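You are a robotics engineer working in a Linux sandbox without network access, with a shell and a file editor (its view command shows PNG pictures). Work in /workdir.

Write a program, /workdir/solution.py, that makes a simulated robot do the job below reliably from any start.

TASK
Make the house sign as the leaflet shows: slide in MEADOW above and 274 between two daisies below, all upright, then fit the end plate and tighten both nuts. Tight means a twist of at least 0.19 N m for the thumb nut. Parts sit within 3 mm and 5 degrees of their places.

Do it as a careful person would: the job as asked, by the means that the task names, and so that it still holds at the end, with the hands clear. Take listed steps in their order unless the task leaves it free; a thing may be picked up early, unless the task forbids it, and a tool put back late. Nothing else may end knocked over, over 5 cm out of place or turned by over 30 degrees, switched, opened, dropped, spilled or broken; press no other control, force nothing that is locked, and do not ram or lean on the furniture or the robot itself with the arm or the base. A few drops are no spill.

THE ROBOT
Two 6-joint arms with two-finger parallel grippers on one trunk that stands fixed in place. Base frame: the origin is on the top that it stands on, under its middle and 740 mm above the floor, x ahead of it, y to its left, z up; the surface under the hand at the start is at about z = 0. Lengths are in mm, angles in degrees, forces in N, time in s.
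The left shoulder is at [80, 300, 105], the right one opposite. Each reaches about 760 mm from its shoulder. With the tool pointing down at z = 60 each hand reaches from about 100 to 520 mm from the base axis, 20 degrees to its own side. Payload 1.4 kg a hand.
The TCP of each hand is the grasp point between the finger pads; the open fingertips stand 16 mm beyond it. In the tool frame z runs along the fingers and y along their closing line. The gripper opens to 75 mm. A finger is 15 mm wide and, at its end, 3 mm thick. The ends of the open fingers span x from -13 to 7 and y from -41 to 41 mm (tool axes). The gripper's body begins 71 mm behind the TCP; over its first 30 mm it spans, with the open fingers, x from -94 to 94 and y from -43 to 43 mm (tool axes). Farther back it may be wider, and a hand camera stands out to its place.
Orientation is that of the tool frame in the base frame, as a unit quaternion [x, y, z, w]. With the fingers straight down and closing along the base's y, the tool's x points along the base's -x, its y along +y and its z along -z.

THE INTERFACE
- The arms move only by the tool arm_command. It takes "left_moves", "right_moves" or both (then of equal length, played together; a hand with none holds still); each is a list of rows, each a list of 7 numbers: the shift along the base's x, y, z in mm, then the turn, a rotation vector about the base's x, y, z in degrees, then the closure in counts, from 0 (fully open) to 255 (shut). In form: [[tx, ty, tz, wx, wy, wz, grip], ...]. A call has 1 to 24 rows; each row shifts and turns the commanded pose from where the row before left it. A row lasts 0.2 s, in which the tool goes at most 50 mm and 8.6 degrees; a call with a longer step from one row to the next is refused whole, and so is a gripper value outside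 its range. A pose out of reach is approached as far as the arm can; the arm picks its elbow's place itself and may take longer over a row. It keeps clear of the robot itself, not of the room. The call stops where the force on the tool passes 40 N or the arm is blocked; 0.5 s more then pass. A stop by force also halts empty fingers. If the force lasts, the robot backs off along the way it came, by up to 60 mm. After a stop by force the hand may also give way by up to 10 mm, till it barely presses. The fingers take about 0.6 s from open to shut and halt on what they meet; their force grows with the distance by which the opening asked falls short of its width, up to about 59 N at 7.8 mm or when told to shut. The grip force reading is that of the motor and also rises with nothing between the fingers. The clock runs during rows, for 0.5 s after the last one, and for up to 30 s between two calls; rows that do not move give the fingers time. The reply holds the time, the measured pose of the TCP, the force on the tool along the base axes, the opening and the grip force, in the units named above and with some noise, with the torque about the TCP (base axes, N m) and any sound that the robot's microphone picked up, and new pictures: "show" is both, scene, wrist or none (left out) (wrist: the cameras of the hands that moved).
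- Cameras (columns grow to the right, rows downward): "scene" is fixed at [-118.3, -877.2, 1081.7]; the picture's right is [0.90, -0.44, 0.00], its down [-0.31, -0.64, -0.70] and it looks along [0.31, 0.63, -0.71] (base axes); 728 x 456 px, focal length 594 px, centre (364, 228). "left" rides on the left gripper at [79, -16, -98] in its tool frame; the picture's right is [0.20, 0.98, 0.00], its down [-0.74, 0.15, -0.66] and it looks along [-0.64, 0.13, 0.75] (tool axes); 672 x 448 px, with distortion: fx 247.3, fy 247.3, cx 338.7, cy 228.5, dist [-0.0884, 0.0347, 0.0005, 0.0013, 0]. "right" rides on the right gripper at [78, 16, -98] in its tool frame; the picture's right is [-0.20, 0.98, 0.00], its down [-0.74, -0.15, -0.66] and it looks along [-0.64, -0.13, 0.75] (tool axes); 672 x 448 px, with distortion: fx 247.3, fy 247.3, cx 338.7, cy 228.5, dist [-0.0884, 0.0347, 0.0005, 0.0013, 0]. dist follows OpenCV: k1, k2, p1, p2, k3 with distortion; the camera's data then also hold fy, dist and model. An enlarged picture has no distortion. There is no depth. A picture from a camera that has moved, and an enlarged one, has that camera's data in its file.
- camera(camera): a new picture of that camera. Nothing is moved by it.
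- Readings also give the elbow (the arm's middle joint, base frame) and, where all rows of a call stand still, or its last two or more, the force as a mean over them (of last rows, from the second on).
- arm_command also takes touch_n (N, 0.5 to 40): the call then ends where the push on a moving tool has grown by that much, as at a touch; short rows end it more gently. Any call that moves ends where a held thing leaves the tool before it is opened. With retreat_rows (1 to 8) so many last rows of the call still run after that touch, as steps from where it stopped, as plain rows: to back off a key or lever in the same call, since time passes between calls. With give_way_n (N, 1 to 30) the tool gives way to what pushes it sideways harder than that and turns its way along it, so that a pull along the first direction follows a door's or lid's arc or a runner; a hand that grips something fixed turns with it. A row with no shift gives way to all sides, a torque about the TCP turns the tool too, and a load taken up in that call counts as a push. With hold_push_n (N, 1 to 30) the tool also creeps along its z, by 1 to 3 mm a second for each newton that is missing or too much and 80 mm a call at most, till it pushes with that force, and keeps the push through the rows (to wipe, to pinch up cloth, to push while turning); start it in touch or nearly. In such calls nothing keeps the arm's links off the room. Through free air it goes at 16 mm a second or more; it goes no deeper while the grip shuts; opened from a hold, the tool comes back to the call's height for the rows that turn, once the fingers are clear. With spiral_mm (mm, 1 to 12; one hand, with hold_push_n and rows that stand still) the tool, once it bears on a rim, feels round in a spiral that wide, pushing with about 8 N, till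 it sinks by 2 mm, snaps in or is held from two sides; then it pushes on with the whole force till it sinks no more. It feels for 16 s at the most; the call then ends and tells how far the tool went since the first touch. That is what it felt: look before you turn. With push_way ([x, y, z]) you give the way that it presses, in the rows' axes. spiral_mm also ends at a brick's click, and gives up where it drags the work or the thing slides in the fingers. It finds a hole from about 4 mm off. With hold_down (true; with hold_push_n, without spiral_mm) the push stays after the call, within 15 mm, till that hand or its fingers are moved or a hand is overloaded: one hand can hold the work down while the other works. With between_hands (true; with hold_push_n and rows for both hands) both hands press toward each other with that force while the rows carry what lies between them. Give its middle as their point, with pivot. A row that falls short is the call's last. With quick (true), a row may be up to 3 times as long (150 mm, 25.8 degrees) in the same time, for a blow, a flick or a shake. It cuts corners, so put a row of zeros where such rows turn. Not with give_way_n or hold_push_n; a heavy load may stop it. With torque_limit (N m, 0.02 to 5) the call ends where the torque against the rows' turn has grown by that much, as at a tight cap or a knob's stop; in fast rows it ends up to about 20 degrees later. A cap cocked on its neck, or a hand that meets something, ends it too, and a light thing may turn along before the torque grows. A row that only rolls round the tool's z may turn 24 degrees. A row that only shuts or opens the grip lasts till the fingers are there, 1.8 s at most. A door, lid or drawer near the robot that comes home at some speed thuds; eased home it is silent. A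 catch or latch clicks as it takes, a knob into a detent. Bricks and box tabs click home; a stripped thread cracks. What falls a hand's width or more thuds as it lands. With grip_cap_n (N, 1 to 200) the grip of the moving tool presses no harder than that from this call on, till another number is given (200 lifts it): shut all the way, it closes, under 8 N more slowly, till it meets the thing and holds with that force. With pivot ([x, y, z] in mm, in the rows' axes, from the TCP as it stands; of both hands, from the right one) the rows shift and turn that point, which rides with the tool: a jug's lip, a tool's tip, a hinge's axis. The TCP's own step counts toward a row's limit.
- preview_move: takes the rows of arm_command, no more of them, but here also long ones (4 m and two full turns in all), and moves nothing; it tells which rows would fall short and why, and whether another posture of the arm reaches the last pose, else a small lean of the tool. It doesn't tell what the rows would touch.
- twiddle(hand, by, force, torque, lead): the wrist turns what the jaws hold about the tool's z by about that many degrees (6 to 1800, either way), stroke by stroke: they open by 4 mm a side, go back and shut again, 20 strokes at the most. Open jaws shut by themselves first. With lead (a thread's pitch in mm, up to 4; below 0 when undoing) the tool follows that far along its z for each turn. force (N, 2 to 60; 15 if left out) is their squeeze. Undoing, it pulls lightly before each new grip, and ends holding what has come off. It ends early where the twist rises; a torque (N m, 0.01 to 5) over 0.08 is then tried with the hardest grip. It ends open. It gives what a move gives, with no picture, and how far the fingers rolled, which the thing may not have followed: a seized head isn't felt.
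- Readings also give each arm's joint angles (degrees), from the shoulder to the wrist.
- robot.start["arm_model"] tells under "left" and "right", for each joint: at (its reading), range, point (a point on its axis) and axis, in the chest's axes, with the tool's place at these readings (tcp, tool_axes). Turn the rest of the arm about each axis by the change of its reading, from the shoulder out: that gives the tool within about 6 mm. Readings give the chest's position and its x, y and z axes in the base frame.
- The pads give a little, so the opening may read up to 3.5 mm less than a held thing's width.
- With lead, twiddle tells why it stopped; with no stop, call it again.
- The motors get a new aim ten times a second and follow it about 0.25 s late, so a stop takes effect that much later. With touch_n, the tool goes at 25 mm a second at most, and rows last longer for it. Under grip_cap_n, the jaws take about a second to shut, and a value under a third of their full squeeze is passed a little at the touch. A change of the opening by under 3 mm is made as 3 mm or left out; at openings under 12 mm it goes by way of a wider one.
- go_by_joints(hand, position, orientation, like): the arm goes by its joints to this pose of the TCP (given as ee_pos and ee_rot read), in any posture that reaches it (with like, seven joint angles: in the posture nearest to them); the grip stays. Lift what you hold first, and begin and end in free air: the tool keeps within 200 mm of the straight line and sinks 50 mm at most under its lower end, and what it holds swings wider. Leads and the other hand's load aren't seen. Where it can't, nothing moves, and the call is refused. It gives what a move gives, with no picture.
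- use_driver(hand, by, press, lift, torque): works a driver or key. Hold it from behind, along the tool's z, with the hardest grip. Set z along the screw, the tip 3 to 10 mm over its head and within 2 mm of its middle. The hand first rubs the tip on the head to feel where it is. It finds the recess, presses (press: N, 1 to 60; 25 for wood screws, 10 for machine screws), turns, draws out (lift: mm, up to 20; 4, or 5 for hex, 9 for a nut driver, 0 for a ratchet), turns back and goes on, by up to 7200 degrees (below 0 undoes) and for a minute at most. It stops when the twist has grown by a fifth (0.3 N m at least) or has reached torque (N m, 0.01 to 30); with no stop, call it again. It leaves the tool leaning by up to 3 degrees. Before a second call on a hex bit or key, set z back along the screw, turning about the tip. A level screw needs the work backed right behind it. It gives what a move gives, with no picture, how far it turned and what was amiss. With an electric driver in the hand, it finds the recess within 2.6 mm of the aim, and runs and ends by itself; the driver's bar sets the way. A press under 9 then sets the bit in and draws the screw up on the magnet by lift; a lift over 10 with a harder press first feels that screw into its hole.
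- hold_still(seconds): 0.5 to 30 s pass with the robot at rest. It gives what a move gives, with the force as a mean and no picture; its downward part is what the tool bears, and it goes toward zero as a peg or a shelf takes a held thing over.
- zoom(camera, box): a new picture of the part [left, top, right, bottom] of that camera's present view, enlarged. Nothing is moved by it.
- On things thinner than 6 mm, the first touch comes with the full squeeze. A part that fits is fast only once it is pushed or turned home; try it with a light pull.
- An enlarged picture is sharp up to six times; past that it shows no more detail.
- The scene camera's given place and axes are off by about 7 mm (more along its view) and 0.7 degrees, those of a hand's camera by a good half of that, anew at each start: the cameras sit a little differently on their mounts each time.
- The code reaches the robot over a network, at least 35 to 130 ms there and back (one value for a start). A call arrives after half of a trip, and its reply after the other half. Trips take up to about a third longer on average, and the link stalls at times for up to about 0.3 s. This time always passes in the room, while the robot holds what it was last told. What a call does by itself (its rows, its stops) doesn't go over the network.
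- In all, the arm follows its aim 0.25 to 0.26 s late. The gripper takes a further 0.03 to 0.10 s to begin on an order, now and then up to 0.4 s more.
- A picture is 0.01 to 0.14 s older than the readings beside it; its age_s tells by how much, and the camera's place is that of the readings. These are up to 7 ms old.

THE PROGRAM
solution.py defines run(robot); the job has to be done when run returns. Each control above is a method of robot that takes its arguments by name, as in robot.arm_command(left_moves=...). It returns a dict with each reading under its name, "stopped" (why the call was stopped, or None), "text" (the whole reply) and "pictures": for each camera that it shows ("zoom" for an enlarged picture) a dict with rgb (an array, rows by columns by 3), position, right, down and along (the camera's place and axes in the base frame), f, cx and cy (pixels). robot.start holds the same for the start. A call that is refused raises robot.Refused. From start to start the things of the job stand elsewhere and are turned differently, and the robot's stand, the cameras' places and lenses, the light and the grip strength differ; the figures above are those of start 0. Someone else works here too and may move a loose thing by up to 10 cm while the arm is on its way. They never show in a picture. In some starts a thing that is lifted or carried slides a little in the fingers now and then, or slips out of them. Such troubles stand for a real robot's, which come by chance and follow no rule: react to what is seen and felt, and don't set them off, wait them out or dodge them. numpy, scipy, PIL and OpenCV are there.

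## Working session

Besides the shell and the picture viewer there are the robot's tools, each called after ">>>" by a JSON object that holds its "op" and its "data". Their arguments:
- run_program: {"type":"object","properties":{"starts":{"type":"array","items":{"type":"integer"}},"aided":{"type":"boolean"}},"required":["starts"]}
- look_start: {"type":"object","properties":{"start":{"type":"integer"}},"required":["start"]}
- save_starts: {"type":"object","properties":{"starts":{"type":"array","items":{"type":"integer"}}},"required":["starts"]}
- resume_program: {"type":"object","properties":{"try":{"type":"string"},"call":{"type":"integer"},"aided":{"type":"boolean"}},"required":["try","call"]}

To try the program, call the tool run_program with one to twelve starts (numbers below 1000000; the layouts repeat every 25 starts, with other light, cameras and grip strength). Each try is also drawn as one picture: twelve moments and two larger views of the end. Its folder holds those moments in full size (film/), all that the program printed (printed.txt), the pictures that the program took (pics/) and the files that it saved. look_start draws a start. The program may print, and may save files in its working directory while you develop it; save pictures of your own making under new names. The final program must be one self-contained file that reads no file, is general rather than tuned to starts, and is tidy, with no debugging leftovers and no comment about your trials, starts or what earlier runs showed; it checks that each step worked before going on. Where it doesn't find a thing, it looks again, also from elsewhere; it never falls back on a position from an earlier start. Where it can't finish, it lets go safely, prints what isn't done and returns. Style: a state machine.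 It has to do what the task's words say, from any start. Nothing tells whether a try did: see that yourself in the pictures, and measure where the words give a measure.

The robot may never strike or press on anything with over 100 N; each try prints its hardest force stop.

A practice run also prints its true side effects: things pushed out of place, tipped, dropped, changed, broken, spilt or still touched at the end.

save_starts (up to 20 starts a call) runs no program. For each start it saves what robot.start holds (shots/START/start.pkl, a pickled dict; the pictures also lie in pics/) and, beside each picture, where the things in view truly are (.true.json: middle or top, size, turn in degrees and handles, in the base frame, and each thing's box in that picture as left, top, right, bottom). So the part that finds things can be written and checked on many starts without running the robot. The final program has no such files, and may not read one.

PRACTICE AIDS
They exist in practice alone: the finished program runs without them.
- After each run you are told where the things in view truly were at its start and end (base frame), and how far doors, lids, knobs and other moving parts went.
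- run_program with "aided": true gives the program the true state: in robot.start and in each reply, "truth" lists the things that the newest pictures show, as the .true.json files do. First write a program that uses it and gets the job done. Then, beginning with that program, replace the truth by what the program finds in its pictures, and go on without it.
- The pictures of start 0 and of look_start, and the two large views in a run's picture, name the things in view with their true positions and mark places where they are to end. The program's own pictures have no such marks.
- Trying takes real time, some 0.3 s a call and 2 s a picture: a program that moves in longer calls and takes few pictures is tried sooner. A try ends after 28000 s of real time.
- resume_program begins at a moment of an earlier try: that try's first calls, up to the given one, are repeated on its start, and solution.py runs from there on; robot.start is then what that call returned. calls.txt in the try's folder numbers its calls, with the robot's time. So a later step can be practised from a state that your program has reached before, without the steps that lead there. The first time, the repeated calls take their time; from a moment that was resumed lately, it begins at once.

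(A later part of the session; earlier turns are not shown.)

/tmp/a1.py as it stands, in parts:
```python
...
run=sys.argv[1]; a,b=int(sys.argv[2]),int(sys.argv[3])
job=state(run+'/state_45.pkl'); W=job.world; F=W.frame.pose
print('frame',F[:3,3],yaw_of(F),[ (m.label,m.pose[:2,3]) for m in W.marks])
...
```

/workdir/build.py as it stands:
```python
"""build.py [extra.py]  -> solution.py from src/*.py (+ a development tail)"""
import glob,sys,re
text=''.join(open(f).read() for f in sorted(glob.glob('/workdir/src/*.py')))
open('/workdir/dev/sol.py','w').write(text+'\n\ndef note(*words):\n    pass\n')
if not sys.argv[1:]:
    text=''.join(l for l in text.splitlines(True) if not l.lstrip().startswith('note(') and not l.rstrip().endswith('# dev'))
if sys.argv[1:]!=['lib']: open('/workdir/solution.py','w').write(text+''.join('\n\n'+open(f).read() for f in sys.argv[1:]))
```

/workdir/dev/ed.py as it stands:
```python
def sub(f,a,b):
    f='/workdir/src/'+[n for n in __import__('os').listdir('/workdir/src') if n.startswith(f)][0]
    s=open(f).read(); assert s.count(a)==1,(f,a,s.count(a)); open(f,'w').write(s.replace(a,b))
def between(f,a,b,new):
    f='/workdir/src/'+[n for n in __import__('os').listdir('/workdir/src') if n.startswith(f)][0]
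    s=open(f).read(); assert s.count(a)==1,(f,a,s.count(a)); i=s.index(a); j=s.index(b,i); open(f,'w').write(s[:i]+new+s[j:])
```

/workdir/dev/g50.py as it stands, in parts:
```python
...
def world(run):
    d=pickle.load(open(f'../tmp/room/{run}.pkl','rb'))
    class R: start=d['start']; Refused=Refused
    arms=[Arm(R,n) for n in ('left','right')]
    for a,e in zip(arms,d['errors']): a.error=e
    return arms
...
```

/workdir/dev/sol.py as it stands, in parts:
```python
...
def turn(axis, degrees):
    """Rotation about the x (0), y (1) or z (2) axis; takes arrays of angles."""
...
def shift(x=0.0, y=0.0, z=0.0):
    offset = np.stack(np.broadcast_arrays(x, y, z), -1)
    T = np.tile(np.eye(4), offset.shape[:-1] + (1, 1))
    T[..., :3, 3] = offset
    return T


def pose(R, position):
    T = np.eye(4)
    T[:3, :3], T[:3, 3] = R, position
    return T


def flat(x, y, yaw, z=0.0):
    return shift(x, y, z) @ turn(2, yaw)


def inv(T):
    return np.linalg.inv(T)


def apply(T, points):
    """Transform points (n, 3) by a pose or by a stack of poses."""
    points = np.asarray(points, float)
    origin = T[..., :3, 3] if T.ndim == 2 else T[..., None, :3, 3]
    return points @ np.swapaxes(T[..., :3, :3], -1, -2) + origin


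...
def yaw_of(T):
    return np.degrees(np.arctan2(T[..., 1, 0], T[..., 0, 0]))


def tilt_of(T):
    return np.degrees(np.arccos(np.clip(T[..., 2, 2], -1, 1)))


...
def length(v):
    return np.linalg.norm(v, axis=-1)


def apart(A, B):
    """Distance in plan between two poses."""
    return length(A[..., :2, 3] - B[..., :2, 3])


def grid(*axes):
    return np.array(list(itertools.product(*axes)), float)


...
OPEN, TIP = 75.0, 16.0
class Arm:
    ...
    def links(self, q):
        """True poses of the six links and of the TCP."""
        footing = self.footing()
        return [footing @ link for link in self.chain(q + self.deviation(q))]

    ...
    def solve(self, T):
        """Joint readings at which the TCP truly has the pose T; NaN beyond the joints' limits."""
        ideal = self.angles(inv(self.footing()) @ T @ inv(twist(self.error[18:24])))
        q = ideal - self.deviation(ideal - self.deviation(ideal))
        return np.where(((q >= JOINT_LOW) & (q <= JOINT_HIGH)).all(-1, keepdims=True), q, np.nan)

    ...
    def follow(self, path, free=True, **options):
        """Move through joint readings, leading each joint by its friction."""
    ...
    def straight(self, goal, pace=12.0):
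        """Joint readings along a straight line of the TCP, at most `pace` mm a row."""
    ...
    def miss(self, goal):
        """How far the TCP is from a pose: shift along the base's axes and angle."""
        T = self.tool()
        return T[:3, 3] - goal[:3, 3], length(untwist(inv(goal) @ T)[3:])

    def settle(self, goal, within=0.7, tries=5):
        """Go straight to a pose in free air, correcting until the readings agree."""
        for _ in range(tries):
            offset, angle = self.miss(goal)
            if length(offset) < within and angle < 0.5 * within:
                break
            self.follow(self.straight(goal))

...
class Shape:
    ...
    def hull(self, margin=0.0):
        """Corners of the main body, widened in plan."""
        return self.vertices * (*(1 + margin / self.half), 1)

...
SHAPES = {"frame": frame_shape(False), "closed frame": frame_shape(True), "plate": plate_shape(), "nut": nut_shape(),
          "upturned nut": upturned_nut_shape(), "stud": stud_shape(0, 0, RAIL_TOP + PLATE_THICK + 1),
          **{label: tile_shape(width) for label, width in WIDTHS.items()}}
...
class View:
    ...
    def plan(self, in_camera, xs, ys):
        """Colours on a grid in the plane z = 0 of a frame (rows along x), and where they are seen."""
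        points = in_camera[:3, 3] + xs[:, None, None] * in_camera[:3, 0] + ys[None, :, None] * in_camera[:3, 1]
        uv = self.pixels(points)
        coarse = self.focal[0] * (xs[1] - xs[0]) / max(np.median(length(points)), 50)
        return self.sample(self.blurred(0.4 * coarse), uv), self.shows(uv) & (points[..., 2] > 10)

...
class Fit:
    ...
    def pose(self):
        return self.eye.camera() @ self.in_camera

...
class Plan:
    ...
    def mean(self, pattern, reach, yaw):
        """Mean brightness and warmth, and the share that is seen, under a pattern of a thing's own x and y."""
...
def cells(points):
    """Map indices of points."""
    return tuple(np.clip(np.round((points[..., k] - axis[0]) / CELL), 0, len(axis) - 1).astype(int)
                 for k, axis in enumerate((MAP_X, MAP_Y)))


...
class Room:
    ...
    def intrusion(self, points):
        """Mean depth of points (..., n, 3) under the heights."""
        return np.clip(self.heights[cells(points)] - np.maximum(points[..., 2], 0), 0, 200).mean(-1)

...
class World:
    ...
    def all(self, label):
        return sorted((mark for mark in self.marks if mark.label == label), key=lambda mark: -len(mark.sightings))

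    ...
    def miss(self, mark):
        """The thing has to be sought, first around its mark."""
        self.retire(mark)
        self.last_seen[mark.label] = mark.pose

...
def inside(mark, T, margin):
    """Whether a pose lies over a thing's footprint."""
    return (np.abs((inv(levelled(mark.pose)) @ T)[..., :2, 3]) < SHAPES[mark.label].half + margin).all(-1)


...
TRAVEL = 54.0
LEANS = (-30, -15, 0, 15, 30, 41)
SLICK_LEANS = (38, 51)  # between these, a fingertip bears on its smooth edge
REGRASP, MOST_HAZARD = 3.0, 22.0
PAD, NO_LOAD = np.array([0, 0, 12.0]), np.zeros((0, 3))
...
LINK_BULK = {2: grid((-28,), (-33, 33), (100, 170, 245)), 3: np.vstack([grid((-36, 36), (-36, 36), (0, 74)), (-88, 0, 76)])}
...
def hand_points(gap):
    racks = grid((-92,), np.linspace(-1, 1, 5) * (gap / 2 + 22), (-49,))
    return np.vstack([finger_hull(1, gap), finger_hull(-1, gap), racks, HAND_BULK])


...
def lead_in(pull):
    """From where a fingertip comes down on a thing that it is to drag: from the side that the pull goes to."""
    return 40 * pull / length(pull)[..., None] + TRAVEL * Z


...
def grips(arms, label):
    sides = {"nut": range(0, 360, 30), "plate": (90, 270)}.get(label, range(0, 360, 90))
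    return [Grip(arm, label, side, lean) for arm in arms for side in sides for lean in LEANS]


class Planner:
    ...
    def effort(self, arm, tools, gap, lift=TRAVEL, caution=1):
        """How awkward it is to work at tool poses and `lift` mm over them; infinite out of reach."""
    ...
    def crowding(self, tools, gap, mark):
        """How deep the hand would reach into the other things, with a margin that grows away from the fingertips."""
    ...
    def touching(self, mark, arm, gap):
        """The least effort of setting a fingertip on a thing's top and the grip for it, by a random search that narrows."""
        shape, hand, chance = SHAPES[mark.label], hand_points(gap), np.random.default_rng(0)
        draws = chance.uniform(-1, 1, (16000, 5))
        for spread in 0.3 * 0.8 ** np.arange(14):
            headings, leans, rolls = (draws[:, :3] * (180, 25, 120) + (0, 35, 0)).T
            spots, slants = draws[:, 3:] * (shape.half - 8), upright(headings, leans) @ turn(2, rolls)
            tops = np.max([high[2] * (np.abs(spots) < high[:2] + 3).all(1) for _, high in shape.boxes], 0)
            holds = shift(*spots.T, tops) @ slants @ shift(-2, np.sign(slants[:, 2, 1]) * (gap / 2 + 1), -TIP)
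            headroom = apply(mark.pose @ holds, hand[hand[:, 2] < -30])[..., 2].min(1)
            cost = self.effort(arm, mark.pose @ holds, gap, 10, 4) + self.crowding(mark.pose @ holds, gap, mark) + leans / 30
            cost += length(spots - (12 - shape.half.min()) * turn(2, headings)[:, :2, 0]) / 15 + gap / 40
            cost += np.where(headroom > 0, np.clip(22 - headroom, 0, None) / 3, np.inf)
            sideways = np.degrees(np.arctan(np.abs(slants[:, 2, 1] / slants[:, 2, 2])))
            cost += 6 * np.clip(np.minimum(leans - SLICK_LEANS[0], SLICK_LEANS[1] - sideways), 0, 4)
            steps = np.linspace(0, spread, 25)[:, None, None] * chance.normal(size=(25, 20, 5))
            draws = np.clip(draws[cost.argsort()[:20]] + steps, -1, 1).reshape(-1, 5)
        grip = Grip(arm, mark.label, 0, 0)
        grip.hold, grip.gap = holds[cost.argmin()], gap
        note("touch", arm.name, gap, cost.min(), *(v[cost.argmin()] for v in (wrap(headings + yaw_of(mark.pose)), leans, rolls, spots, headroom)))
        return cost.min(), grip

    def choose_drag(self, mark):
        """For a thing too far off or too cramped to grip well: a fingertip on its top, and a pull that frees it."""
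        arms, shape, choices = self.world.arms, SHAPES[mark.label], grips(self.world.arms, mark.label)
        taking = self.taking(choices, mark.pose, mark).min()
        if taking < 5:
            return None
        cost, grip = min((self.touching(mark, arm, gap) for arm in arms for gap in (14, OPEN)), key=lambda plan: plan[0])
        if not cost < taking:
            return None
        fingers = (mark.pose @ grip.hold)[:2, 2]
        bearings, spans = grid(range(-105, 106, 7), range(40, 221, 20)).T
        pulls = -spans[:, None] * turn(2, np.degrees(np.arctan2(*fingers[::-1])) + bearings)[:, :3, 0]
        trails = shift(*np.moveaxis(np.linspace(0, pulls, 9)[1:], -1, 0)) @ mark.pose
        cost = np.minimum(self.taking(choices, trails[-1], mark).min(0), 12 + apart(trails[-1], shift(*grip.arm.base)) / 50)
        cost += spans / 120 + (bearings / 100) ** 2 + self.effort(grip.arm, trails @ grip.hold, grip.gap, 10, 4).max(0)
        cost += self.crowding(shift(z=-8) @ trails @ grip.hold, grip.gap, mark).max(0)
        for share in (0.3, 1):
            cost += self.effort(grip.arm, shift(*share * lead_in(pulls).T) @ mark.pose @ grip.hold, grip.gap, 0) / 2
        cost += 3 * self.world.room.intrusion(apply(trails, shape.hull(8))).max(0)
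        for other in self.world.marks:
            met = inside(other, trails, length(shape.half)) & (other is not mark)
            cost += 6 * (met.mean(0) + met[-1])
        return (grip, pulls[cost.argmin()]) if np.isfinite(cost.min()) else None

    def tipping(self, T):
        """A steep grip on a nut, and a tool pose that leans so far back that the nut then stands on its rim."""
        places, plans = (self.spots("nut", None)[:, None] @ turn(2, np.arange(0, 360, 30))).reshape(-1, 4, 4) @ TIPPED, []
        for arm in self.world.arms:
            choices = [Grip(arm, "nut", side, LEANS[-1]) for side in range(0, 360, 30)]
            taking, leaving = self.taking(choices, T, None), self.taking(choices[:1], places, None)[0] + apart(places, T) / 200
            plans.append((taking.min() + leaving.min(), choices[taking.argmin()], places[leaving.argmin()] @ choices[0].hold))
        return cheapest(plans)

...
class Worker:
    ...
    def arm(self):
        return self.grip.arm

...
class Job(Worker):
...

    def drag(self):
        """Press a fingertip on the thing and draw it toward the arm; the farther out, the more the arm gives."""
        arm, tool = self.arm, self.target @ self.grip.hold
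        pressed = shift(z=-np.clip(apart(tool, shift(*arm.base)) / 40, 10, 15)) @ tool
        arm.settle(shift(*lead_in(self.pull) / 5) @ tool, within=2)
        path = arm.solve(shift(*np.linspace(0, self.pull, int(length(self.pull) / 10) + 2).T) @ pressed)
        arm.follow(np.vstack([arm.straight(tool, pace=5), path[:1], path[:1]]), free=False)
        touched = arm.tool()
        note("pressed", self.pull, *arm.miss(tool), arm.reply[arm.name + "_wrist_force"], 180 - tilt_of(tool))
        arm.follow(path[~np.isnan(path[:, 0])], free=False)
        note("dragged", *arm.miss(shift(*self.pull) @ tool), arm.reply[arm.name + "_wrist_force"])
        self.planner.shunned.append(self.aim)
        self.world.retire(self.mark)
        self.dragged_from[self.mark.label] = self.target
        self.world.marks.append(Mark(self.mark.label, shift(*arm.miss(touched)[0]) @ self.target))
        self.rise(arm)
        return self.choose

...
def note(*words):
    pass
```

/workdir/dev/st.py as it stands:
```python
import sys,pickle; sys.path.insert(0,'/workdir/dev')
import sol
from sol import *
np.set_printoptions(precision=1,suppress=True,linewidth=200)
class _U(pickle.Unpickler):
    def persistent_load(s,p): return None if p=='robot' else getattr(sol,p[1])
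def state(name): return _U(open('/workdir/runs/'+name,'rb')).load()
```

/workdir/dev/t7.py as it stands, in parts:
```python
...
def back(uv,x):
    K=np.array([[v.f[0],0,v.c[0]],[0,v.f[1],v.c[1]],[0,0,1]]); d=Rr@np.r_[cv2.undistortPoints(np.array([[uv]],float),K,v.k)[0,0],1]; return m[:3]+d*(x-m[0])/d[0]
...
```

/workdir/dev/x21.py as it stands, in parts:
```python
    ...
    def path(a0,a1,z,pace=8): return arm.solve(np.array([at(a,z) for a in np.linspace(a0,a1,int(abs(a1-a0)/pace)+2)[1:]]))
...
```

View /tmp/m1.png

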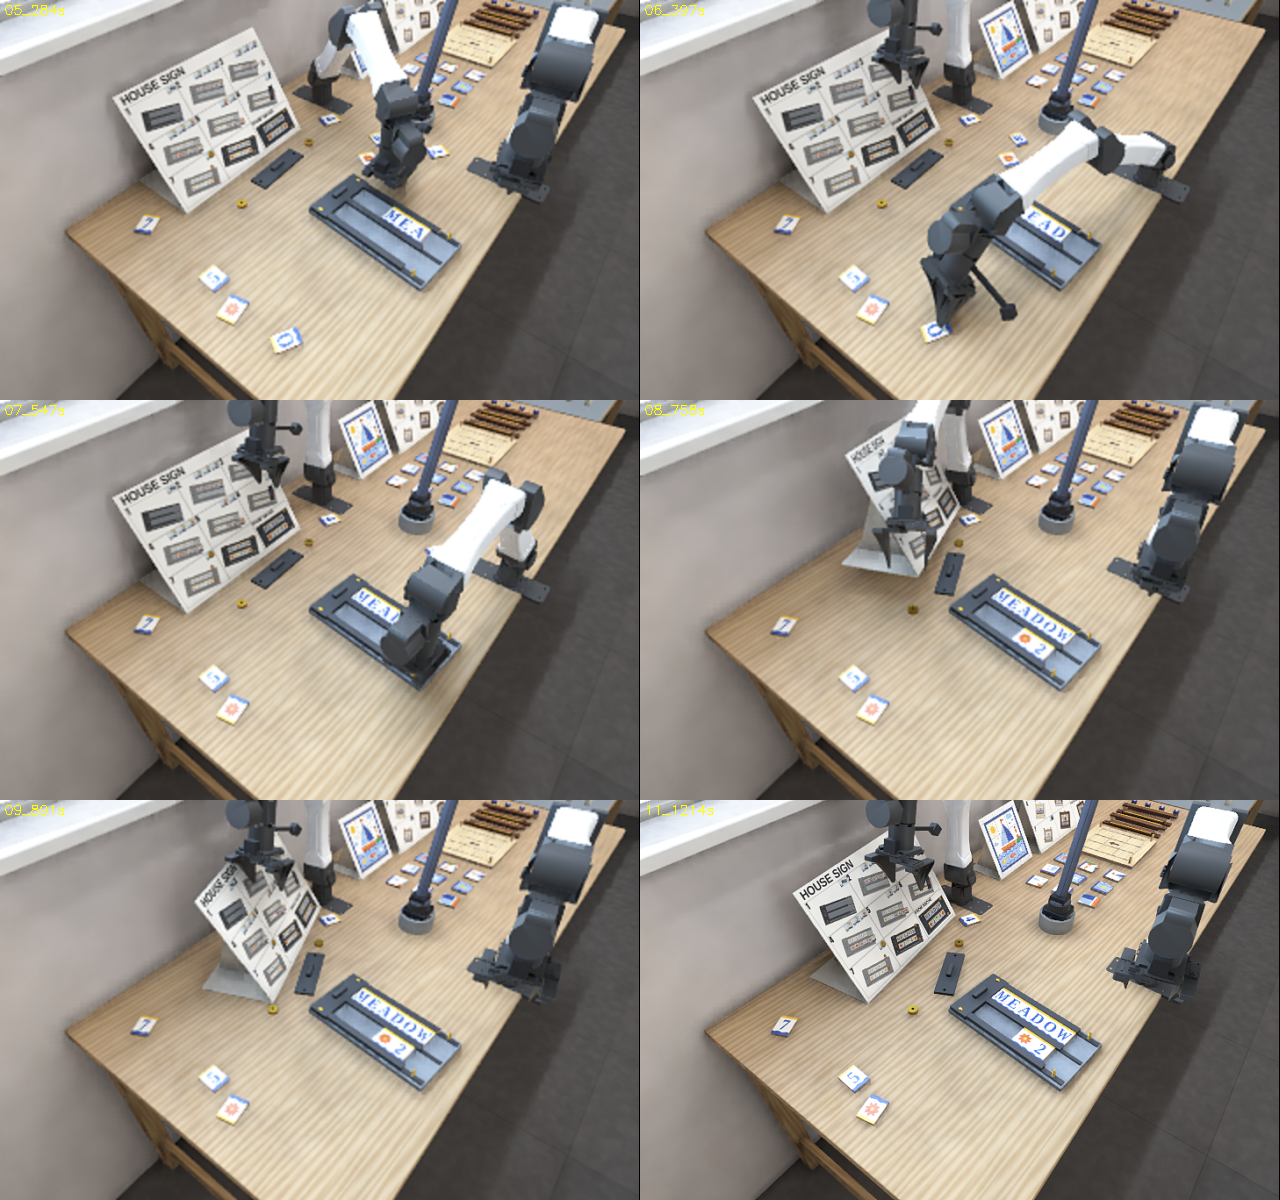

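```bash
cd /workdir/dev; sed -n 349,380p ../runs/050_start137/log.txt | cut -c1-150; grep -n "stop=stopped" ../runs/050_start137/tap.txt | cut -c1-260 | head -5; cat h23.py | head -40
```

```text
-- choose 7 #432 624s
grip left 55.00 -30 inf [ 730.7 -304.     0. ]
touch left 0 inf 165.95 23.49 -110.17 [-12.6  12.2] 46.20
touch left 75.00 inf 165.95 23.49 -110.17 [-12.6  12.2] 46.20
touch right 0 inf 165.95 23.49 -110.17 [-12.6  12.2] 46.20
touch right 75.00 8.98 1.82 46.77 -108.36 [13.  -9.1] 16.42
-- approach 7 #432 627s
measure v072 1.00/142
at [-2.6  1.   0.9  0.   0.  -0.5]
-- drag 7 #436 633s
pressed [-74.3 185.7  -0. ] [9.1 2.7 2.6] 3.99 [1.1, 1.2, 2.6] 46.77
dragged [ 13.3 -26.1  -6.2] 5.63 [-3.5, -5.8, 3.6]
-- choose 7 #443 642s
grip right 42.00 41 7.40 [ 660.9 -149.9    0. ]
-- approach 7 #443 643s
measure v073 None
SETBACK the 7 tile is not seen where it was
-- recover 7 #445 648s
-- choose 7 #447 649s
-- search 7 #447 649s
-- choose 7 #447 649s
grip left 55.00 -30 inf [ 731.  -306.8    0. ]
touch left 0 inf 165.41 23.49 -110.17 [-12.6  12.2] 46.20
touch left 75.00 inf 165.41 23.49 -110.17 [-12.6  12.2] 46.20
touch right 0 inf 165.41 23.49 -110.17 [-12.6  12.2] 46.20
touch right 75.00 10.68 -0.26 48.15 -108.64 [  9.8 -12.4] 14.17
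-- approach 7 #447 653s
SETBACK the right arm stopped: stopped in row 22 (right hand): the arm was blocked; the commanded pose is now the measured one
-- recover 7 #448 657s
-- choose 7 #449 657s
grip left 55.00 -30 inf [ 731.  -306.8    0. ]
touch left 0 inf 165.41 23.49 -110.17 [-12.6  12.2] 46.20
448:448 arm_command {'right_moves': 22} t=662.1 real=3.8 stop=stopped in row 22 (right hand): the arm was blocked; the commanded pose is now the measured one right joints allow a turn about the tool's z of: [0.0, -10.0] | the right forearm leant on something, 
461:461 arm_command {'right_moves': 5} t=695.7 real=0.9 stop=stopped in row 4 (right hand): the arm was blocked (upper arm on something outside); the commanded pose is now the measured one right joints allow a turn about the tool's z of: [20.0, 0.0] | the righ
464:464 arm_command {'right_moves': 5} t=702.0 real=0.9 stop=stopped in row 4 (right hand): the arm was blocked (upper arm on something outside); the commanded pose is now the measured one right joints allow a turn about the tool's z of: [0.0, -10.0] | the rig
472:472 arm_command {'right_moves': 6} t=721.6 real=1.1 stop=stopped in row 5 (right hand): the arm was blocked (upper arm on something outside); the commanded pose is now the measured one right joints allow a turn about the tool's z of: [60.0, -20.0] | the ri
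478:478 arm_command {'right_moves': 10} t=736.5 real=1.3 stop=stopped in row 7 (right hand): the arm was blocked (upper arm on something outside); the commanded pose is now the measured one right joints allow a turn about the tool's z of: [60.0, -170.0] | the 
from h22 import *
mark=w.all('7')[0]; shape=SHAPES['7']; arm=w.arms[1]
for gap,finger in ((0,0),(75,1),(75,-1),(40,1),(40,-1)):
  headings, leans, rolls = grid(range(-90, 30, 5), range(10, 86, 5), range(-180, 180, 10)).T
  headings=headings-yaw_of(mark.pose)
  spots = apply(turn(2, headings), [(8 - shape.half.min(), 0, 0)])[:, 0]
  holds = shift(*spots[:, :2].T, 8) @ upright(headings, leans) @ turn(2, rolls) @ shift(-2, -finger*(gap/2+1), -TIP)
  tools=mark.pose@holds; q=arm.solve(tools); ok=~np.isnan(q[:,0]); print(gap,finger,ok.sum())
  q,tools,headings,leans,rolls=q[ok],tools[ok],headings[ok],leans[ok],rolls[ok]
  H=hand_points(gap)
  links=arm.links(q); hand=apply(links[-1],H); limbs=np.concatenate([apply(links[k],b) for k,b in LINK_BULK.items()],-2)
  low=apply(tools,H[H[:,2]<-30])[...,2].min(1); tip=apply(tools,H)[...,2].min(1); td=np.maximum(true_depth(hand),true_depth(limbs)); col=room.collision(np.concatenate([hand,limbs],-2))
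  for i in [i for i in np.argsort(td) if low[i]>3 and tip[i]>2][:5]:
    k=np.argmax([true_depth(x[None]) for x in hand[i]])
    print(int(wrap(headings[i]+yaw_of(mark.pose))),leans[i],rolls[i],q[i],f'low {low[i]:.0f} true {td[i]:.0f} {true_depth(hand[i]):.0f} col {col[i]:.0f}',H[k],hand[i,k])
```

```bash
cd /workdir/dev; sed -n 432,449p ../runs/050_start137/tap.txt | cut -c1-420; head -20 h22.py | cut -c1-200; python /tmp/a1.py 050_start137 433 448 v 2>&1 | cut -c1-150 | head -5; sed -i 's/state_45.pkl/state_%d.pkl/; s#job=state(run+./state_%d.pkl.)#import glob; job=state(sorted(glob.glob("/workdir/runs/"+run+"/state_4?.pkl"))[0][14:])#' /tmp/a1.py; python /tmp/a1.py 050_start137 433 448  2>&1 | cut -c1-150;  python /tmp/a1.py 050_start137 448 448 v 2>&1 | cut -c1-150
```

```text
432 zoom {'camera': 'left', 'box': [279, 89, 503, 238]} t=None real=0.8 stop=None 2.86 times; it has an f, cx and cy of its own
433 arm_command {'left_moves': 9} t=626.6 real=2.2 stop=None left joints allow a turn about the tool's z of: [120.0, -120.0]
434 arm_command {'right_moves': 24} t=632.1 real=2.3 stop=None right joints allow a turn about the tool's z of: [10.0, -10.0]
435 arm_command {'right_moves': 1} t=633.0 real=0.4 stop=None right joints allow a turn about the tool's z of: [10.0, -10.0]
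436 zoom {'camera': 'right', 'box': [366, 0, 672, 204]} t=None real=0.6 stop=None 2.06 times; it has an f, cx and cy of its own
437 arm_command {'right_moves': 5} t=634.8 real=0.8 stop=None right joints allow a turn about the tool's z of: [20.0, -10.0]
438 arm_command {'right_moves': 3} t=636.0 real=0.6 stop=None right joints allow a turn about the tool's z of: [10.0, -10.0]
439 arm_command {'right_moves': 3} t=637.1 real=0.6 stop=None right joints allow a turn about the tool's z of: [10.0, -10.0]
440 arm_command {'right_moves': 3} t=638.3 real=0.5 stop=None right joints allow a turn about the tool's z of: [10.0, -10.0]
441 arm_command {'right_moves': 5} t=639.9 real=1.0 stop=None right joints allow a turn about the tool's z of: [30.0, -10.0]
442 arm_command {'right_moves': 22} t=644.9 real=3.7 stop=None right joints allow a turn about the tool's z of: [210.0, -30.0]
443 arm_command {'right_moves': 6} t=646.7 real=2.1 stop=None right joints allow a turn about the tool's z of: [30.0, -20.0]
444 arm_command {'right_moves': 15} t=651.5 real=3.7 stop=None right joints allow a turn about the tool's z of: [130.0, -110.0]
445 zoom {'camera': 'right', 'box': [207, 30, 429, 178]} t=None real=0.6 stop=None 2.80 times; it has an f, cx and cy of its own
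446 arm_command {'right_moves': 1} t=652.6 real=0.6 stop=None right joints allow a turn about the tool's z of: [130.0, -110.0]
447 arm_command {'right_moves': 5} t=654.2 real=0.9 stop=None right joints allow a turn about the tool's z of: [130.0, -110.0]
448 arm_command {'right_moves': 22} t=662.1 real=3.8 stop=stopped in row 22 (right hand): the arm was blocked; the commanded pose is now the measured one right joints allow a turn about the tool's z of: [0.0, -10.0] | the right forearm leant on something, up to 10 N | stops so far: 1 | stopped in row 22 (right hand): the arm was blocked; the commanded pose is now the measured one
449 arm_command {'right_moves': 1} t=663.1 real=0.4 stop=None right joints allow a turn about the tool's z of: [0.0, -10.0] | stops so far: 1
from rv import *
room,marks,errors,start=pickle.load(open('/tmp/l12.pkl','rb'))
job=Job(R(start)); w=job.world; p=job.planner; w.room=room; w.marks=[Mark(l,T) for l,T in marks]
for a,e in zip(w.arms,errors): a.error=e; p.parks[a]=lookout(a,10*a.side)
def true_depth(P):
    L=apply(inv(flat(433,-348,179)),P)
    h=np.clip((L[...,1]+96.5)*1.98,-999,265)
    return np.where(np.abs(L[...,0])<215,(h-P[...,2])*0.45,-99).max(-1)
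if __name__=='__main__':
  mark=w.all('7')[0]; shape=SHAPES['7']; arm=w.arms[1]
  headings, leans, rolls = grid(range(0, 360, 5), range(10, 76, 5), range(-180, 180, 15)).T
  spots = apply(turn(2, headings), [(8 - shape.half.min(), 0, 0)])[:, 0]
  holds = shift(*spots[:, :2].T, 8) @ upright(headings, leans) @ turn(2, rolls) @ shift(-2, 0, -TIP)
  tools=mark.pose@holds; q=arm.solve(tools); ok=~np.isnan(q[:,0]); print(ok.sum())
  q,tools,headings,leans,rolls=q[ok],tools[ok],headings[ok],leans[ok],rolls[ok]
  links=arm.links(q); hand=apply(links[-1],hand_points(0)); limbs=np.concatenate([apply(links[k],b) for k,b in LINK_BULK.items()],-2)
  low=apply(tools,HAND_BULK)[...,2].min(1); td=np.maximum(true_depth(hand),true_depth(limbs)); col=room.collision(np.concatenate([hand,limbs],-2))
  eff=p.effort(arm,tools,0); hz=p.hazard(arm,q,0)
  for i in [i for i in np.argsort(td) if low[i]>5][:25]: print(int(wrap(headings[i]+yaw_of(mark.pose))),leans[i],rolls[i],q[i],f'low {low[i]:.0f} true {td[i]:.0f} {true_depth(hand[i]):.0f} col {col[i]
Traceback (most recent call last):
  File "/tmp/a1.py", line 5, in <module>
    job=state(run+'/state_45.pkl'); W=job.world; F=W.frame.pose
  File "/workdir/dev/st.py", line 7, in state
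    def state(name): return _U(open('/workdir/runs/'+name,'rb')).load()
frame [406.5 135.3   0. ] 84.17799161355374 [('frame', array([406.5, 135.3])), ('M', array([218.2,  78.3])), ('daisy', array([223.9, -21.5])), ('D', a
433 left 9 [340.4 351.3 211.6] [10.2  5.2 78.3 85.5  0.1  0.3] gap 0.0 min over frame 60 [ 6.5  3.  16. ] [1.3, -0.6, 1.1]
434 right 24 [ 729.6 -238.2   88.5] [  9.8  63.1  36.   38.6   4.6 -99.7] gap 43.8 min over frame 999  [-0.5, -0.4, -0.4]
435 right 1 [ 729.5 -238.4   88.5] [  9.8  63.   36.2  38.5   4.7 -99.7] gap 74.8 min over frame 999  [-0.7, 0.3, 0.2]
437 right 5 [ 742.  -272.1   55.6] [   6.5   65.3   40.    31.4    3.  -101.7] gap 74.8 min over frame 999  [-3.2, -0.6, 0.0]
438 right 3 [ 741.8 -268.6   50.1] [   6.7   65.9   39.6   31.6    2.6 -101.7] gap 74.8 min over frame 999  [-2.7, -0.4, -0.5]
439 right 3 [ 742.5 -270.7   51.5] [   6.5   66.4   38.2   32.5    2.7 -101.7] gap 74.8 min over frame 999  [-2.6, -1.3, -0.7]
440 right 3 [ 744.  -268.8   53.5] [   6.7   66.2   38.7   31.6    2.7 -101.6] gap 74.8 min over frame 999  [-1.4, -1.1, 0.3]
441 right 5 [ 755.  -274.8   45.9] [   5.9   66.7   42.3   23.6    2.  -102.3] gap 74.7 min over frame 999  [1.1, 1.2, 2.6]
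442 right 22 [ 684.9 -117.7   37.6] [ 24.5  60.6  55.5  20.   20.5 -88.4] gap 74.7 min over frame 127 [ -84.   40. -225.] [-3.5, -5.8, 3.6]
443 right 6 [ 683.7 -117.6   73.9] [ 24.4  60.   47.1  30.9  19.9 -87.9] gap 74.8 min over frame 127 [ -84.   40. -225.] [-3.0, -2.4, -2.2]
444 right 15 [ 643.4 -160.7   62.9] [ 11.   56.4  42.2  45.2 -10.9  -8.9] gap 57.8 min over frame 170 [ -84.   40. -225.] [2.3, 0.5, -1.4]
446 right 1 [ 643.1 -160.6   63.1] [ 10.9  56.4  42.1  45.4 -11.3  -8.9] gap 67.8 min over frame 999  [4.0, 0.6, 0.8]
447 right 5 [ 643.4 -160.1   62.8] [ 11.   57.   41.   46.1 -11.2  -9. ] gap 67.8 min over frame 999  [-2.6, 0.2, -0.7]
448 right 22 [ 732.  -215.    89.8] [ 12.1  66.   30.9  40.    6.5 -98.3] gap 67.8 min over frame 999  [0.2, 0.8, -0.7]
frame [406.5 135.3   0. ] 84.17799161355374 [('frame', array([406.5, 135.3])), ('M', array([218.2,  78.3])), ('daisy', array([223.9, -21.5])), ('D', a
448 right 22 [ 732.  -215.    89.8] [ 12.1  66.   30.9  40.    6.5 -98.3] gap 67.8 min over frame 999  [0.2, 0.8, -0.7]
      [ 643.4 -160.1   62.8] [ 11.   57.   41.   46.1 -11.2  -9. ] 46.0
      [ 647.6 -155.6   61. ] [ 12.1  57.9  39.8  46.   -9.8 -15.3] 41.0
      [ 651.9 -152.3   63.8] [ 13.   58.5  38.4  46.2  -8.6 -21.3] 41.0
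      [ 656.2 -148.5   66.6] [ 13.9  59.3  36.8  46.4  -7.6 -27.3] 41.0
      [ 660.5 -144.4   69.1] [ 14.8  60.1  35.2  46.7  -6.5 -33.4] 41.0
      [ 666.7 -139.3   72.6] [ 15.8  60.7  34.4  45.9  -5.3 -39.4] 42.0
      [ 671.1 -134.1   74.7] [ 16.7  61.3  33.6  45.5  -4.3 -45.4] 42.0
      [ 675.3 -128.4   76.4] [ 17.6  61.7  33.3  44.7  -3.2 -51.4] 42.0
      [ 679.3 -122.3   77.8] [ 18.5  62.2  33.1  44.   -2.1 -57.4] 42.0
      [ 682.1 -115.9   75.4] [ 19.4  62.7  33.5  43.1  -1.  -63.4] 38.0
      [ 685.7 -108.4   76.1] [ 20.3  62.9  34.   41.8   0.1 -69.5] 38.0
      [ 689.  -100.5   76.4] [ 21.2  63.1  34.9  40.1   1.2 -75.4] 38.0
      [691.9 -91.9  76.4] [ 22.1  63.4  35.6  38.6   2.4 -81.4] 39.0
      [695.4 -82.4  83.7] [ 23.   64.   34.3  38.3   3.5 -87.5] 46.0
      [697.4 -72.8  87.5] [ 23.9  64.7  33.3  38.1   4.6 -93.4] 50.0
      [698.9 -62.6  91.3] [ 24.8  65.3  32.7  37.7   5.7 -99.5] 54.0
      [ 710.6 -100.9   97.2] [ 21.5  64.7  32.6  38.2   5.5 -99.2] 60.0
      [ 720.1 -135.9   97.3] [ 18.5  64.7  32.5  38.2   5.5 -99.2] 60.0
      [ 727.8 -171.4   97.4] [ 15.5  64.7  32.4  38.2   5.5 -99.2] 60.0
      [ 733.6 -207.2   97.4] [ 12.5  64.8  32.4  38.3   5.5 -99.2] 60.0
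      [ 736.2 -228.7   97.5] [ 10.7  64.8  32.4  38.3   5.5 -99.2] 60.0
      [ 737.2 -238.9   97.5] [  9.9  64.8  32.3  38.3   5.4 -99.2] 60.0
      [ 737.6 -243.3   97.5] [  9.5  64.8  32.4  38.3   5.5 -99.2] 60.0
      [ 732.  -215.    89.8] [ 12.1  66.   30.9  40.    6.5 -98.3] 53.0
```

```bash
cd /workdir; python - <<'E'
import sys; sys.path.insert(0,'/workdir/dev')
from ed import *
sub('g','''SLICK_LEANS = (38, 51)  # between these, a fingertip bears on its smooth edge
''','''SLICK_LEANS = (38, 48)  # between these, a fingertip bears on its smooth edge; a firm press tilts it further
''')
sub('g','''cost += 6 * np.clip(np.minimum(leans - SLICK_LEANS[0], SLICK_LEANS[1] - sideways), 0, 4)''','''cost += 2 * np.clip(np.minimum(leans - SLICK_LEANS[0], SLICK_LEANS[1] - sideways), 0, 6)''')
E
python build.py lib; cd dev; cat > /tmp/a4.py <<'E'
import sys; sys.path.insert(0,'/workdir/dev')
from st import *
import sol,glob
sol.note=lambda *a: print('   ',*[np.round(x,1) if not isinstance(x,str) else x for x in a]) if a[3]!=np.inf else None
def depth(P):
    L=apply(inv(flat(433,-349,180)),P); h=np.clip((L[...,1]+96.5)*1.98,-999,265)
    return np.minimum((h-P[...,2])*0.45,210-np.abs(L[...,0]))
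CAM=np.vstack([grid((70,95),(5,30),(-95,-119)),np.linspace((14,12,-108),(80,17,-110),8)])
def report(arm,tools,gap):
    q=arm.solve(tools); q=q[~np.isnan(q[:,0])]; links=arm.links(q)
    H=hand_points(gap); H=H[H[:,0]<50]
    return 'hand %.0f cam %.0f limbs %.0f'%(depth(apply(links[-1],H)).max(),depth(apply(links[-1],CAM)).max(),max(depth(apply(links[k],b)).max() for k,b in LINK_BULK.items()))
for name in sorted(glob.glob('/workdir/runs/050*/state_4?.pkl')+glob.glob('/workdir/runs/048_start162/state_4?.pkl')+glob.glob('/workdir/runs/041_start87/state_4?.pkl')):
    job=state(name[14:]); W=job.world; m=W.all('7')[0]; print(name[14:],m.pose[:2,3])
    W.marks=[k for k in W.marks if k.label not in tuple('MEADOW2')]
    r=job.planner.choose_drag(m)
    if r:
        g,pull=r; T=flat(722,-302,116); off=(m.pose-T)[:3,3]
        print('    ->',g.arm.name,g.gap,pull,'| at',report(g.arm,(T@g.hold)[None],g.gap),'| trail',report(g.arm,shift(*np.linspace(0,pull,60).T)@T@g.hold,g.gap),'| lead',report(g.arm,shift(*np.linspace(0,lead_in(pull),20).T)@T@g.hold,g.gap))
E
python /tmp/a4.py
```

```text
041_start87/state_45.pkl [ 723.9 -305.7]
    touch right 75.0 13.2 1.4 49.4 -109.6 [  8.  -19.5] 11.3
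    -> right 75.0 [-73.  186.2  -0. ] | at hand -3 cam -11 limbs -36 | trail hand -3 cam 3 limbs -36 | lead hand -3 cam -3 limbs -36
048_start162/state_45.pkl [ 727.3 -303. ]
    touch right 75.0 15.5 2.5 48.5 -111.1 [ 12.6 -19.5] 11.1
    -> right 75.0 [-84.2 203.2  -0. ] | at hand -6 cam -14 limbs -38 | trail hand -6 cam -0 limbs -38 | lead hand -6 cam -5 limbs -38
050_start112/state_45.pkl [ 727.5 -305.3]
    touch right 75.0 22.4 -3.4 48.8 -120.0 [ 12.4 -19.5] 1.8
    -> right 75.0 [-80.1 183.3  -0. ] | at hand -16 cam -13 limbs -49 | trail hand -8 cam -5 limbs -49 | lead hand -12 cam -8 limbs -49
050_start137/state_44.pkl [ 729.5 -305.2]
    touch right 75.0 10.3 3.9 49.6 -101.5 [ 12.8 -18.7] 20.3
    -> right 75.0 [-34.9 114.8  -0. ] | at hand -3 cam -6 limbs -34 | trail hand -3 cam 7 limbs -34 | lead hand -3 cam 2 limbs -34
050_start187/state_45.pkl [ 724.6 -305. ]
    touch right 75.0 17.5 3.2 47.9 -110.9 [ 10.6 -19.5] 12.2
    -> right 75.0 [-86.6 202.2  -0. ] | at hand -4 cam -16 limbs -36 | trail hand -4 cam -1 limbs -36 | lead hand -4 cam -7 limbs -36
050_start212/state_44.pkl [ 725.9 -306.1]
    touch right 75.0 15.5 2.6 48.7 -112.2 [ 10.8 -19.5] 9.7
    -> right 75.0 [-69.1 166.2  -0. ] | at hand -5 cam -15 limbs -37 | trail hand -5 cam -1 limbs -37 | lead hand -5 cam -6 limbs -37
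050_start237/state_45.pkl [ 722.8 -304.5]
    touch right 75.0 16.5 0.8 48.5 -112.9 [ 12.1 -19.5] 9.2
    -> right 75.0 [-78.1 205.7  -0. ] | at hand -8 cam -13 limbs -40 | trail hand -7 cam -1 limbs -40 | lead hand -8 cam -6 limbs -40
```

```bash
cd /workdir; grep -n "pull\|lead_in" src/*.py | cut -c1-190
```

```text
src/d_view.py:154:                pull = J.T @ (weights * errors) - prior @ untwist(inv(expected) @ T)
src/d_view.py:155:                T = T @ twist(np.linalg.solve(information + prior, pull))
src/g_plan.py:57:def lead_in(pull):
src/g_plan.py:58:    """From where a fingertip comes down on a thing that it is to drag: from the side that the pull goes to."""
src/g_plan.py:59:    return 40 * pull / length(pull)[..., None] + TRAVEL * Z
src/g_plan.py:285:        """For a thing too far off or too cramped to grip well: a fingertip on its top, and a pull that frees it."""
src/g_plan.py:295:        pulls = -spans[:, None] * turn(2, np.degrees(np.arctan2(*fingers[::-1])) + bearings)[:, :3, 0]
src/g_plan.py:296:        trails = shift(*np.moveaxis(np.linspace(0, pulls, 9)[1:], -1, 0)) @ mark.pose
src/g_plan.py:301:            cost += self.effort(grip.arm, shift(*share * lead_in(pulls).T) @ mark.pose @ grip.hold, grip.gap, 0) / 2
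src/g_plan.py:306:        return (grip, pulls[cost.argmin()]) if np.isfinite(cost.min()) else None
src/i_job.py:20:        self.mark = self.target = self.pull = None
src/i_job.py:75:        self.grip, self.pull = may_drag and self.planner.choose_drag(self.mark) or (self.grip, None)
src/i_job.py:76:        if self.pull is None and not np.isfinite(effort):
src/i_job.py:133:        above = hover(mark.pose) if self.pull is None else shift(*lead_in(self.pull)) @ mark.pose
src/i_job.py:153:        return self.grasp if self.pull is None else self.drag
src/i_job.py:159:        arm.settle(shift(*lead_in(self.pull) / 5) @ tool, within=2)
src/i_job.py:160:        path = arm.solve(shift(*np.linspace(0, self.pull, int(length(self.pull) / 10) + 2).T) @ pressed)
src/i_job.py:163:        note("pressed", self.pull, *arm.miss(tool), arm.reply[arm.name + "_wrist_force"], 180 - tilt_of(tool))
src/i_job.py:165:        note("dragged", *arm.miss(shift(*self.pull) @ tool), arm.reply[arm.name + "_wrist_force"])
```

```bash
cd /workdir; python - <<'E'
import sys; sys.path.insert(0,'/workdir/dev')
from ed import *
sub('g','''    """From where a fingertip comes down on a thing that it is to drag: from the side that the pull goes to."""
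    return 40 * pull / length(pull)[..., None] + TRAVEL * Z''','''    """From where a fingertip comes down on a thing that it is to drag: from the side that the pull first goes to."""
    return 40 * pull[9] / length(pull[9])[..., None] + TRAVEL * Z''')
between('g','''    def choose_drag(self, mark):''','''    def tipping(self''','''    def choose_drag(self, mark):
        """For a thing too far off or too cramped to grip well: a fingertip on its top, and a pull that frees it.

        A pull is a list of shifts; it begins across the fingers and curves round to their back."""
        arms, shape, choices = self.world.arms, SHAPES[mark.label], grips(self.world.arms, mark.label)
        taking = self.taking(choices, mark.pose, mark).min()
        if taking < 5:
            return None
        cost, grip = min((self.touching(mark, arm, gap) for arm in arms for gap in (14, OPEN)), key=lambda plan: plan[0])
        if not cost < taking + 6:
            return None
        fingers = turn(2, yaw_of(mark.pose @ grip.hold @ turn(1, -90)))[:3, :3]
        bearings, spans = grid(range(-105, 106, 7), range(40, 221, 20)).T
        pulls = -np.linspace(0, 1, 31)[:, None, None] ** (2, 1, 1) * spans[:, None] * turn(2, bearings)[:, :3, 0] @ fingers.T
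        trails = shift(*np.moveaxis(pulls[3::3], -1, 0)) @ mark.pose
        dragging = self.effort(grip.arm, trails @ grip.hold, grip.gap, 10, 8)
        cost = np.minimum(self.taking(choices, trails[-1], mark).min(0), dragging[-1] + apart(trails[-1], shift(*grip.arm.base)) / 60)
        cost += spans / 120 + (bearings / 100) ** 2 + dragging.max(0)
        cost += self.crowding(shift(z=-8) @ trails @ grip.hold, grip.gap, mark).max(0)
        for share in (0.3, 1):
            cost += self.effort(grip.arm, shift(*share * lead_in(pulls).T) @ mark.pose @ grip.hold, grip.gap, 0) / 2
        cost += 3 * self.world.room.intrusion(apply(trails, shape.hull(8))).max(0)
        for other in self.world.marks:
            met = inside(other, trails, length(shape.half)) & (other is not mark)
            cost += 6 * (met.mean(0) + met[-1])
        return (grip, pulls[:, cost.argmin()]) if np.isfinite(cost.min()) else None

''')
sub('g','if not cost < taking + 6:','if not cost < taking:')
between('i','''    def drag(self):''','''        self.planner.shunned.append(self.aim)''','''    def drag(self):
        """Press a fingertip on the thing and draw it toward the arm; the farther out, the more the arm gives."""
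        arm, tool = self.arm, self.target @ self.grip.hold
        press = 28 if 180 - tilt_of(tool) > np.mean(SLICK_LEANS) else np.clip(apart(tool, shift(*arm.base)) / 40, 10, 15)
        arm.settle(shift(*lead_in(self.pull) / 5) @ tool, within=2)
        path = arm.solve(shift(*(self.pull - press * Z).T) @ tool)
        path = path[~np.isnan(path[:, 0])]
        arm.follow(np.vstack([arm.straight(tool, pace=5), path[:1], path[:1]]), free=False)
        touched = arm.tool()
        note("pressed", self.pull[-1], *arm.miss(tool), arm.reply[arm.name + "_wrist_force"], 180 - tilt_of(tool))
        arm.follow(path, free=False)
        note("dragged", *arm.miss(shift(*self.pull[-1]) @ tool), arm.reply[arm.name + "_wrist_force"])
''')
E
python build.py lib; cd dev; sed -i 's/g.gap,pull,/g.gap,pull[[9,20,30]].tolist().__repr__()[:0],pull[9][:2],pull[-1][:2],/; s/shift(\*np.linspace(0,pull,60).T)/shift(*pull.T)/' /tmp/a4.py; time python /tmp/a4.py
```

```text
041_start87/state_45.pkl [ 723.9 -305.7]
    touch right 75.0 13.2 1.4 49.4 -109.6 [  8.  -19.5] 11.3
    -> right 75.0  [-12.4  54.4] [-127.5  179.3] | at hand -3 cam -11 limbs -36 | trail hand -3 cam -4 limbs -36 | lead hand -3 cam -6 limbs -36
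048_start162/state_45.pkl [ 727.3 -303. ]
    touch right 75.0 15.5 2.5 48.5 -111.1 [ 12.6 -19.5] 11.1
    -> right 75.0  [-15.2  49.2] [-151.5  159.6] | at hand -6 cam -14 limbs -38 | trail hand -6 cam -3 limbs -38 | lead hand -6 cam -7 limbs -38
050_start112/state_45.pkl [ 727.5 -305.3]
    touch right 75.0 22.4 -3.4 48.8 -120.0 [ 12.4 -19.5] 1.8
    -> right 75.0  [-13.9  38.8] [-172.4  136.7] | at hand -16 cam -13 limbs -49 | trail hand -11 cam -7 limbs -49 | lead hand -13 cam -9 limbs -49
050_start137/state_44.pkl [ 729.5 -305.2]
    touch right 75.0 10.3 3.9 49.6 -101.5 [ 12.8 -18.7] 20.3
    -> right 75.0  [-13.4  48.9] [-122.8  157.8] | at hand -3 cam -6 limbs -34 | trail hand -3 cam 6 limbs -34 | lead hand -3 cam 1 limbs -34
050_start187/state_45.pkl [ 724.6 -305. ]
    touch right 75.0 17.5 3.2 47.9 -110.9 [ 10.6 -19.5] 12.2
    -> right 75.0  [-15.7  49. ] [-153.3  157.8] | at hand -4 cam -16 limbs -36 | trail hand -4 cam -5 limbs -36 | lead hand -4 cam -9 limbs -36
050_start212/state_44.pkl [ 725.9 -306.1]
    touch right 75.0 15.5 2.6 48.7 -112.2 [ 10.8 -19.5] 9.7
    -> right 75.0  [-12.3  49.2] [-119.2  160.6] | at hand -5 cam -15 limbs -37 | trail hand -5 cam -7 limbs -37 | lead hand -5 cam -9 limbs -37
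050_start237/state_45.pkl [ 722.8 -304.5]
    touch right 75.0 16.5 0.8 48.5 -112.9 [ 12.1 -19.5] 9.2
    -> right 75.0  [-13.7  49.6] [-146.6  164. ] | at hand -8 cam -13 limbs -40 | trail hand -8 cam -6 limbs -40 | lead hand -8 cam -8 limbs -40
real	0m19.023s
user	0m18.460s
sys	0m0.733s
```

```bash
cd /workdir/dev; cat > /tmp/a5.py <<'E'
import sys; sys.path.insert(0,'/workdir/dev')
from st import *
import glob
for name in sorted(glob.glob('/workdir/runs/050*/state_4?.pkl')+glob.glob('/workdir/runs/048_start162/state_4?.pkl')+glob.glob('/workdir/runs/041_start87/state_4?.pkl')):
    job=state(name[14:]); W=job.world; m=W.all('7')[0]; print(name[14:],m.pose[:2,3]-(722,-302))
    for y in (-280,-300,-320,-340,-370):
        P=grid(np.arange(600,701,10),(y,)); print('  ',y,W.room.boards[cells(P)].round().astype(int),W.room.heights[cells(P)].round().astype(int),'true',round((-252.5-y)*1.98))
E
python /tmp/a5.py
```

```text
041_start87/state_45.pkl [ 1.9 -3.7]
   -280 [68 68 68 68 68 57  0  0  0  0  0] [150 150 150 150 120  12   0   0   0   0   0] true 54
   -300 [110 110 110 110 110  88   0   0   0   0   0] [210 195 165 135 105   0   0   0   0   0   0] true 94
   -320 [152 152 152 152 152 130   0   0   0   0   0] [225 195 165 135 105   0   0   0   0   0   0] true 134
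   -340 [194 194 194 194 194 172   0   0   0   0   0] [225 195 165 135 105   0   0   0   0   0   0] true 173
   -370 [256 256 256 256 256 236   0   0   0   0   0] [225 195 165 135 105   0   0   0   0   0   0] true 233
048_start162/state_45.pkl [ 5.3 -1. ]
   -280 [78 78 78 78 78 68  0  0  0  0  0] [165 165 165 150 120  12   0   0   0   0   0] true 54
   -300 [120 120 120 120 120 110   0   0   0   0   0] [225 210 180 150 120  12   0   0   0   0   0] true 94
   -320 [162 162 162 162 162 152   0   0   0   0   0] [240 210 180 150 120  12   0   0   0   0   0] true 134
   -340 [204 204 204 204 204 194   0   0   0   0   0] [240 210 180 150 120  12   0   0   0   0   0] true 173
   -370 [267 267 267 267 267 256   0   0   0   0   0] [240 210 180 150 120  12   0   0   0   0   0] true 233
050_start112/state_45.pkl [ 5.5 -3.3]
   -280 [78 78 78 78 78 78 46  0  0  0  0] [165 165 165 165 135 105   0   0   0   0   0] true 54
   -300 [120 120 120 120 120 120  88   0   0   0   0] [225 225 195 165 135 105   0   0   0   0   0] true 94
   -320 [162 162 162 162 162 162 130   0   0   0   0] [255 225 195 165 135 105   0   0   0   0   0] true 134
   -340 [204 204 204 204 204 204 172   0   0   0   0] [255 225 195 165 135 105   0   0   0   0   0] true 173
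   -370 [267 267 267 267 267 267 236   0   0   0   0] [258 228 199 171 144 120  12   0   0   0   0] true 233
050_start137/state_44.pkl [ 7.5 -3.2]
   -280 [68 68 68 68 68 57 15  0  0  0  0] [150 150 150 150 124 105   0   0   0   0   0] true 54
   -300 [110 110 110 110 110  99   0   0   0   0   0] [210 210 180 150 120  12   0   0   0   0   0] true 94
   -320 [152 152 152 152 152 141   0   0   0   0   0] [238 210 180 150 120  12   0   0   0   0   0] true 134
   -340 [194 194 194 194 194 172   0   0   0   0   0] [225 195 165 135 105   0   0   0   0   0   0] true 173
   -370 [256 256 256 256 256 236  15   0   0   0   0] [232 204 177 150 120  12   0   0   0   0   0] true 233
050_start187/state_45.pkl [ 2.6 -3. ]
   -280 [78 78 78 78 78 57  0  0  0  0  0] [165 165 165 150 120  12   0   0   0   0   0] true 54
   -300 [120 120 120 120 120  99   0   0   0   0   0] [225 210 180 150 120  12   0   0   0   0   0] true 94
   -320 [162 162 162 162 162 141   0   0   0   0   0] [240 210 180 150 120  12   0   0   0   0   0] true 134
   -340 [204 204 204 204 204 183   0   0   0   0   0] [240 210 180 150 120  12   0   0   0   0   0] true 173
   -370 [267 267 267 267 267 246   0   0   0   0   0] [232 204 177 150 120  12   0   0   0   0   0] true 233
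050_start212/state_44.pkl [ 3.9 -4.1]
   -280 [68 68 68 68 68 57  0  0  0  0  0] [150 150 150 150 120  12   0   0   0   0   0] true 54
   -300 [110 110 110 110 110  99   0   0   0   0   0] [210 210 180 150 120  12   0   0   0   0   0] true 94
   -320 [152 152 152 152 152 141   0   0   0   0   0] [240 210 180 150 120  12   0   0   0   0   0] true 134
   -340 [194 194 194 194 194 183   0   0   0   0   0] [240 210 180 150 120  12   0   0   0   0   0] true 173
   -370 [256 256 256 256 256 246   0   0   0   0   0] [240 210 180 150 120  12   0   0   0   0   0] true 233
050_start237/state_45.pkl [ 0.8 -2.5]
   -280 [78 78 78 78 78 46  0  0  0  0  0] [165 165 165 135 105   0   0   0   0   0   0] true 54
   -300 [120 120 120 120 120  88   0   0   0   0   0] [225 195 165 135 105   0   0   0   0   0   0] true 94
   -320 [162 162 162 162 162 130   0   0   0   0   0] [225 195 165 135 105   0   0   0   0   0   0] true 134
   -340 [204 204 204 204 204 172   0   0   0   0   0] [225 195 165 135 105   0   0   0   0   0   0] true 173
   -370 [267 267 267 267 267 236   0   0   0   0   0] [225 195 165 135 105   0   0   0   0   0   0] true 233
```

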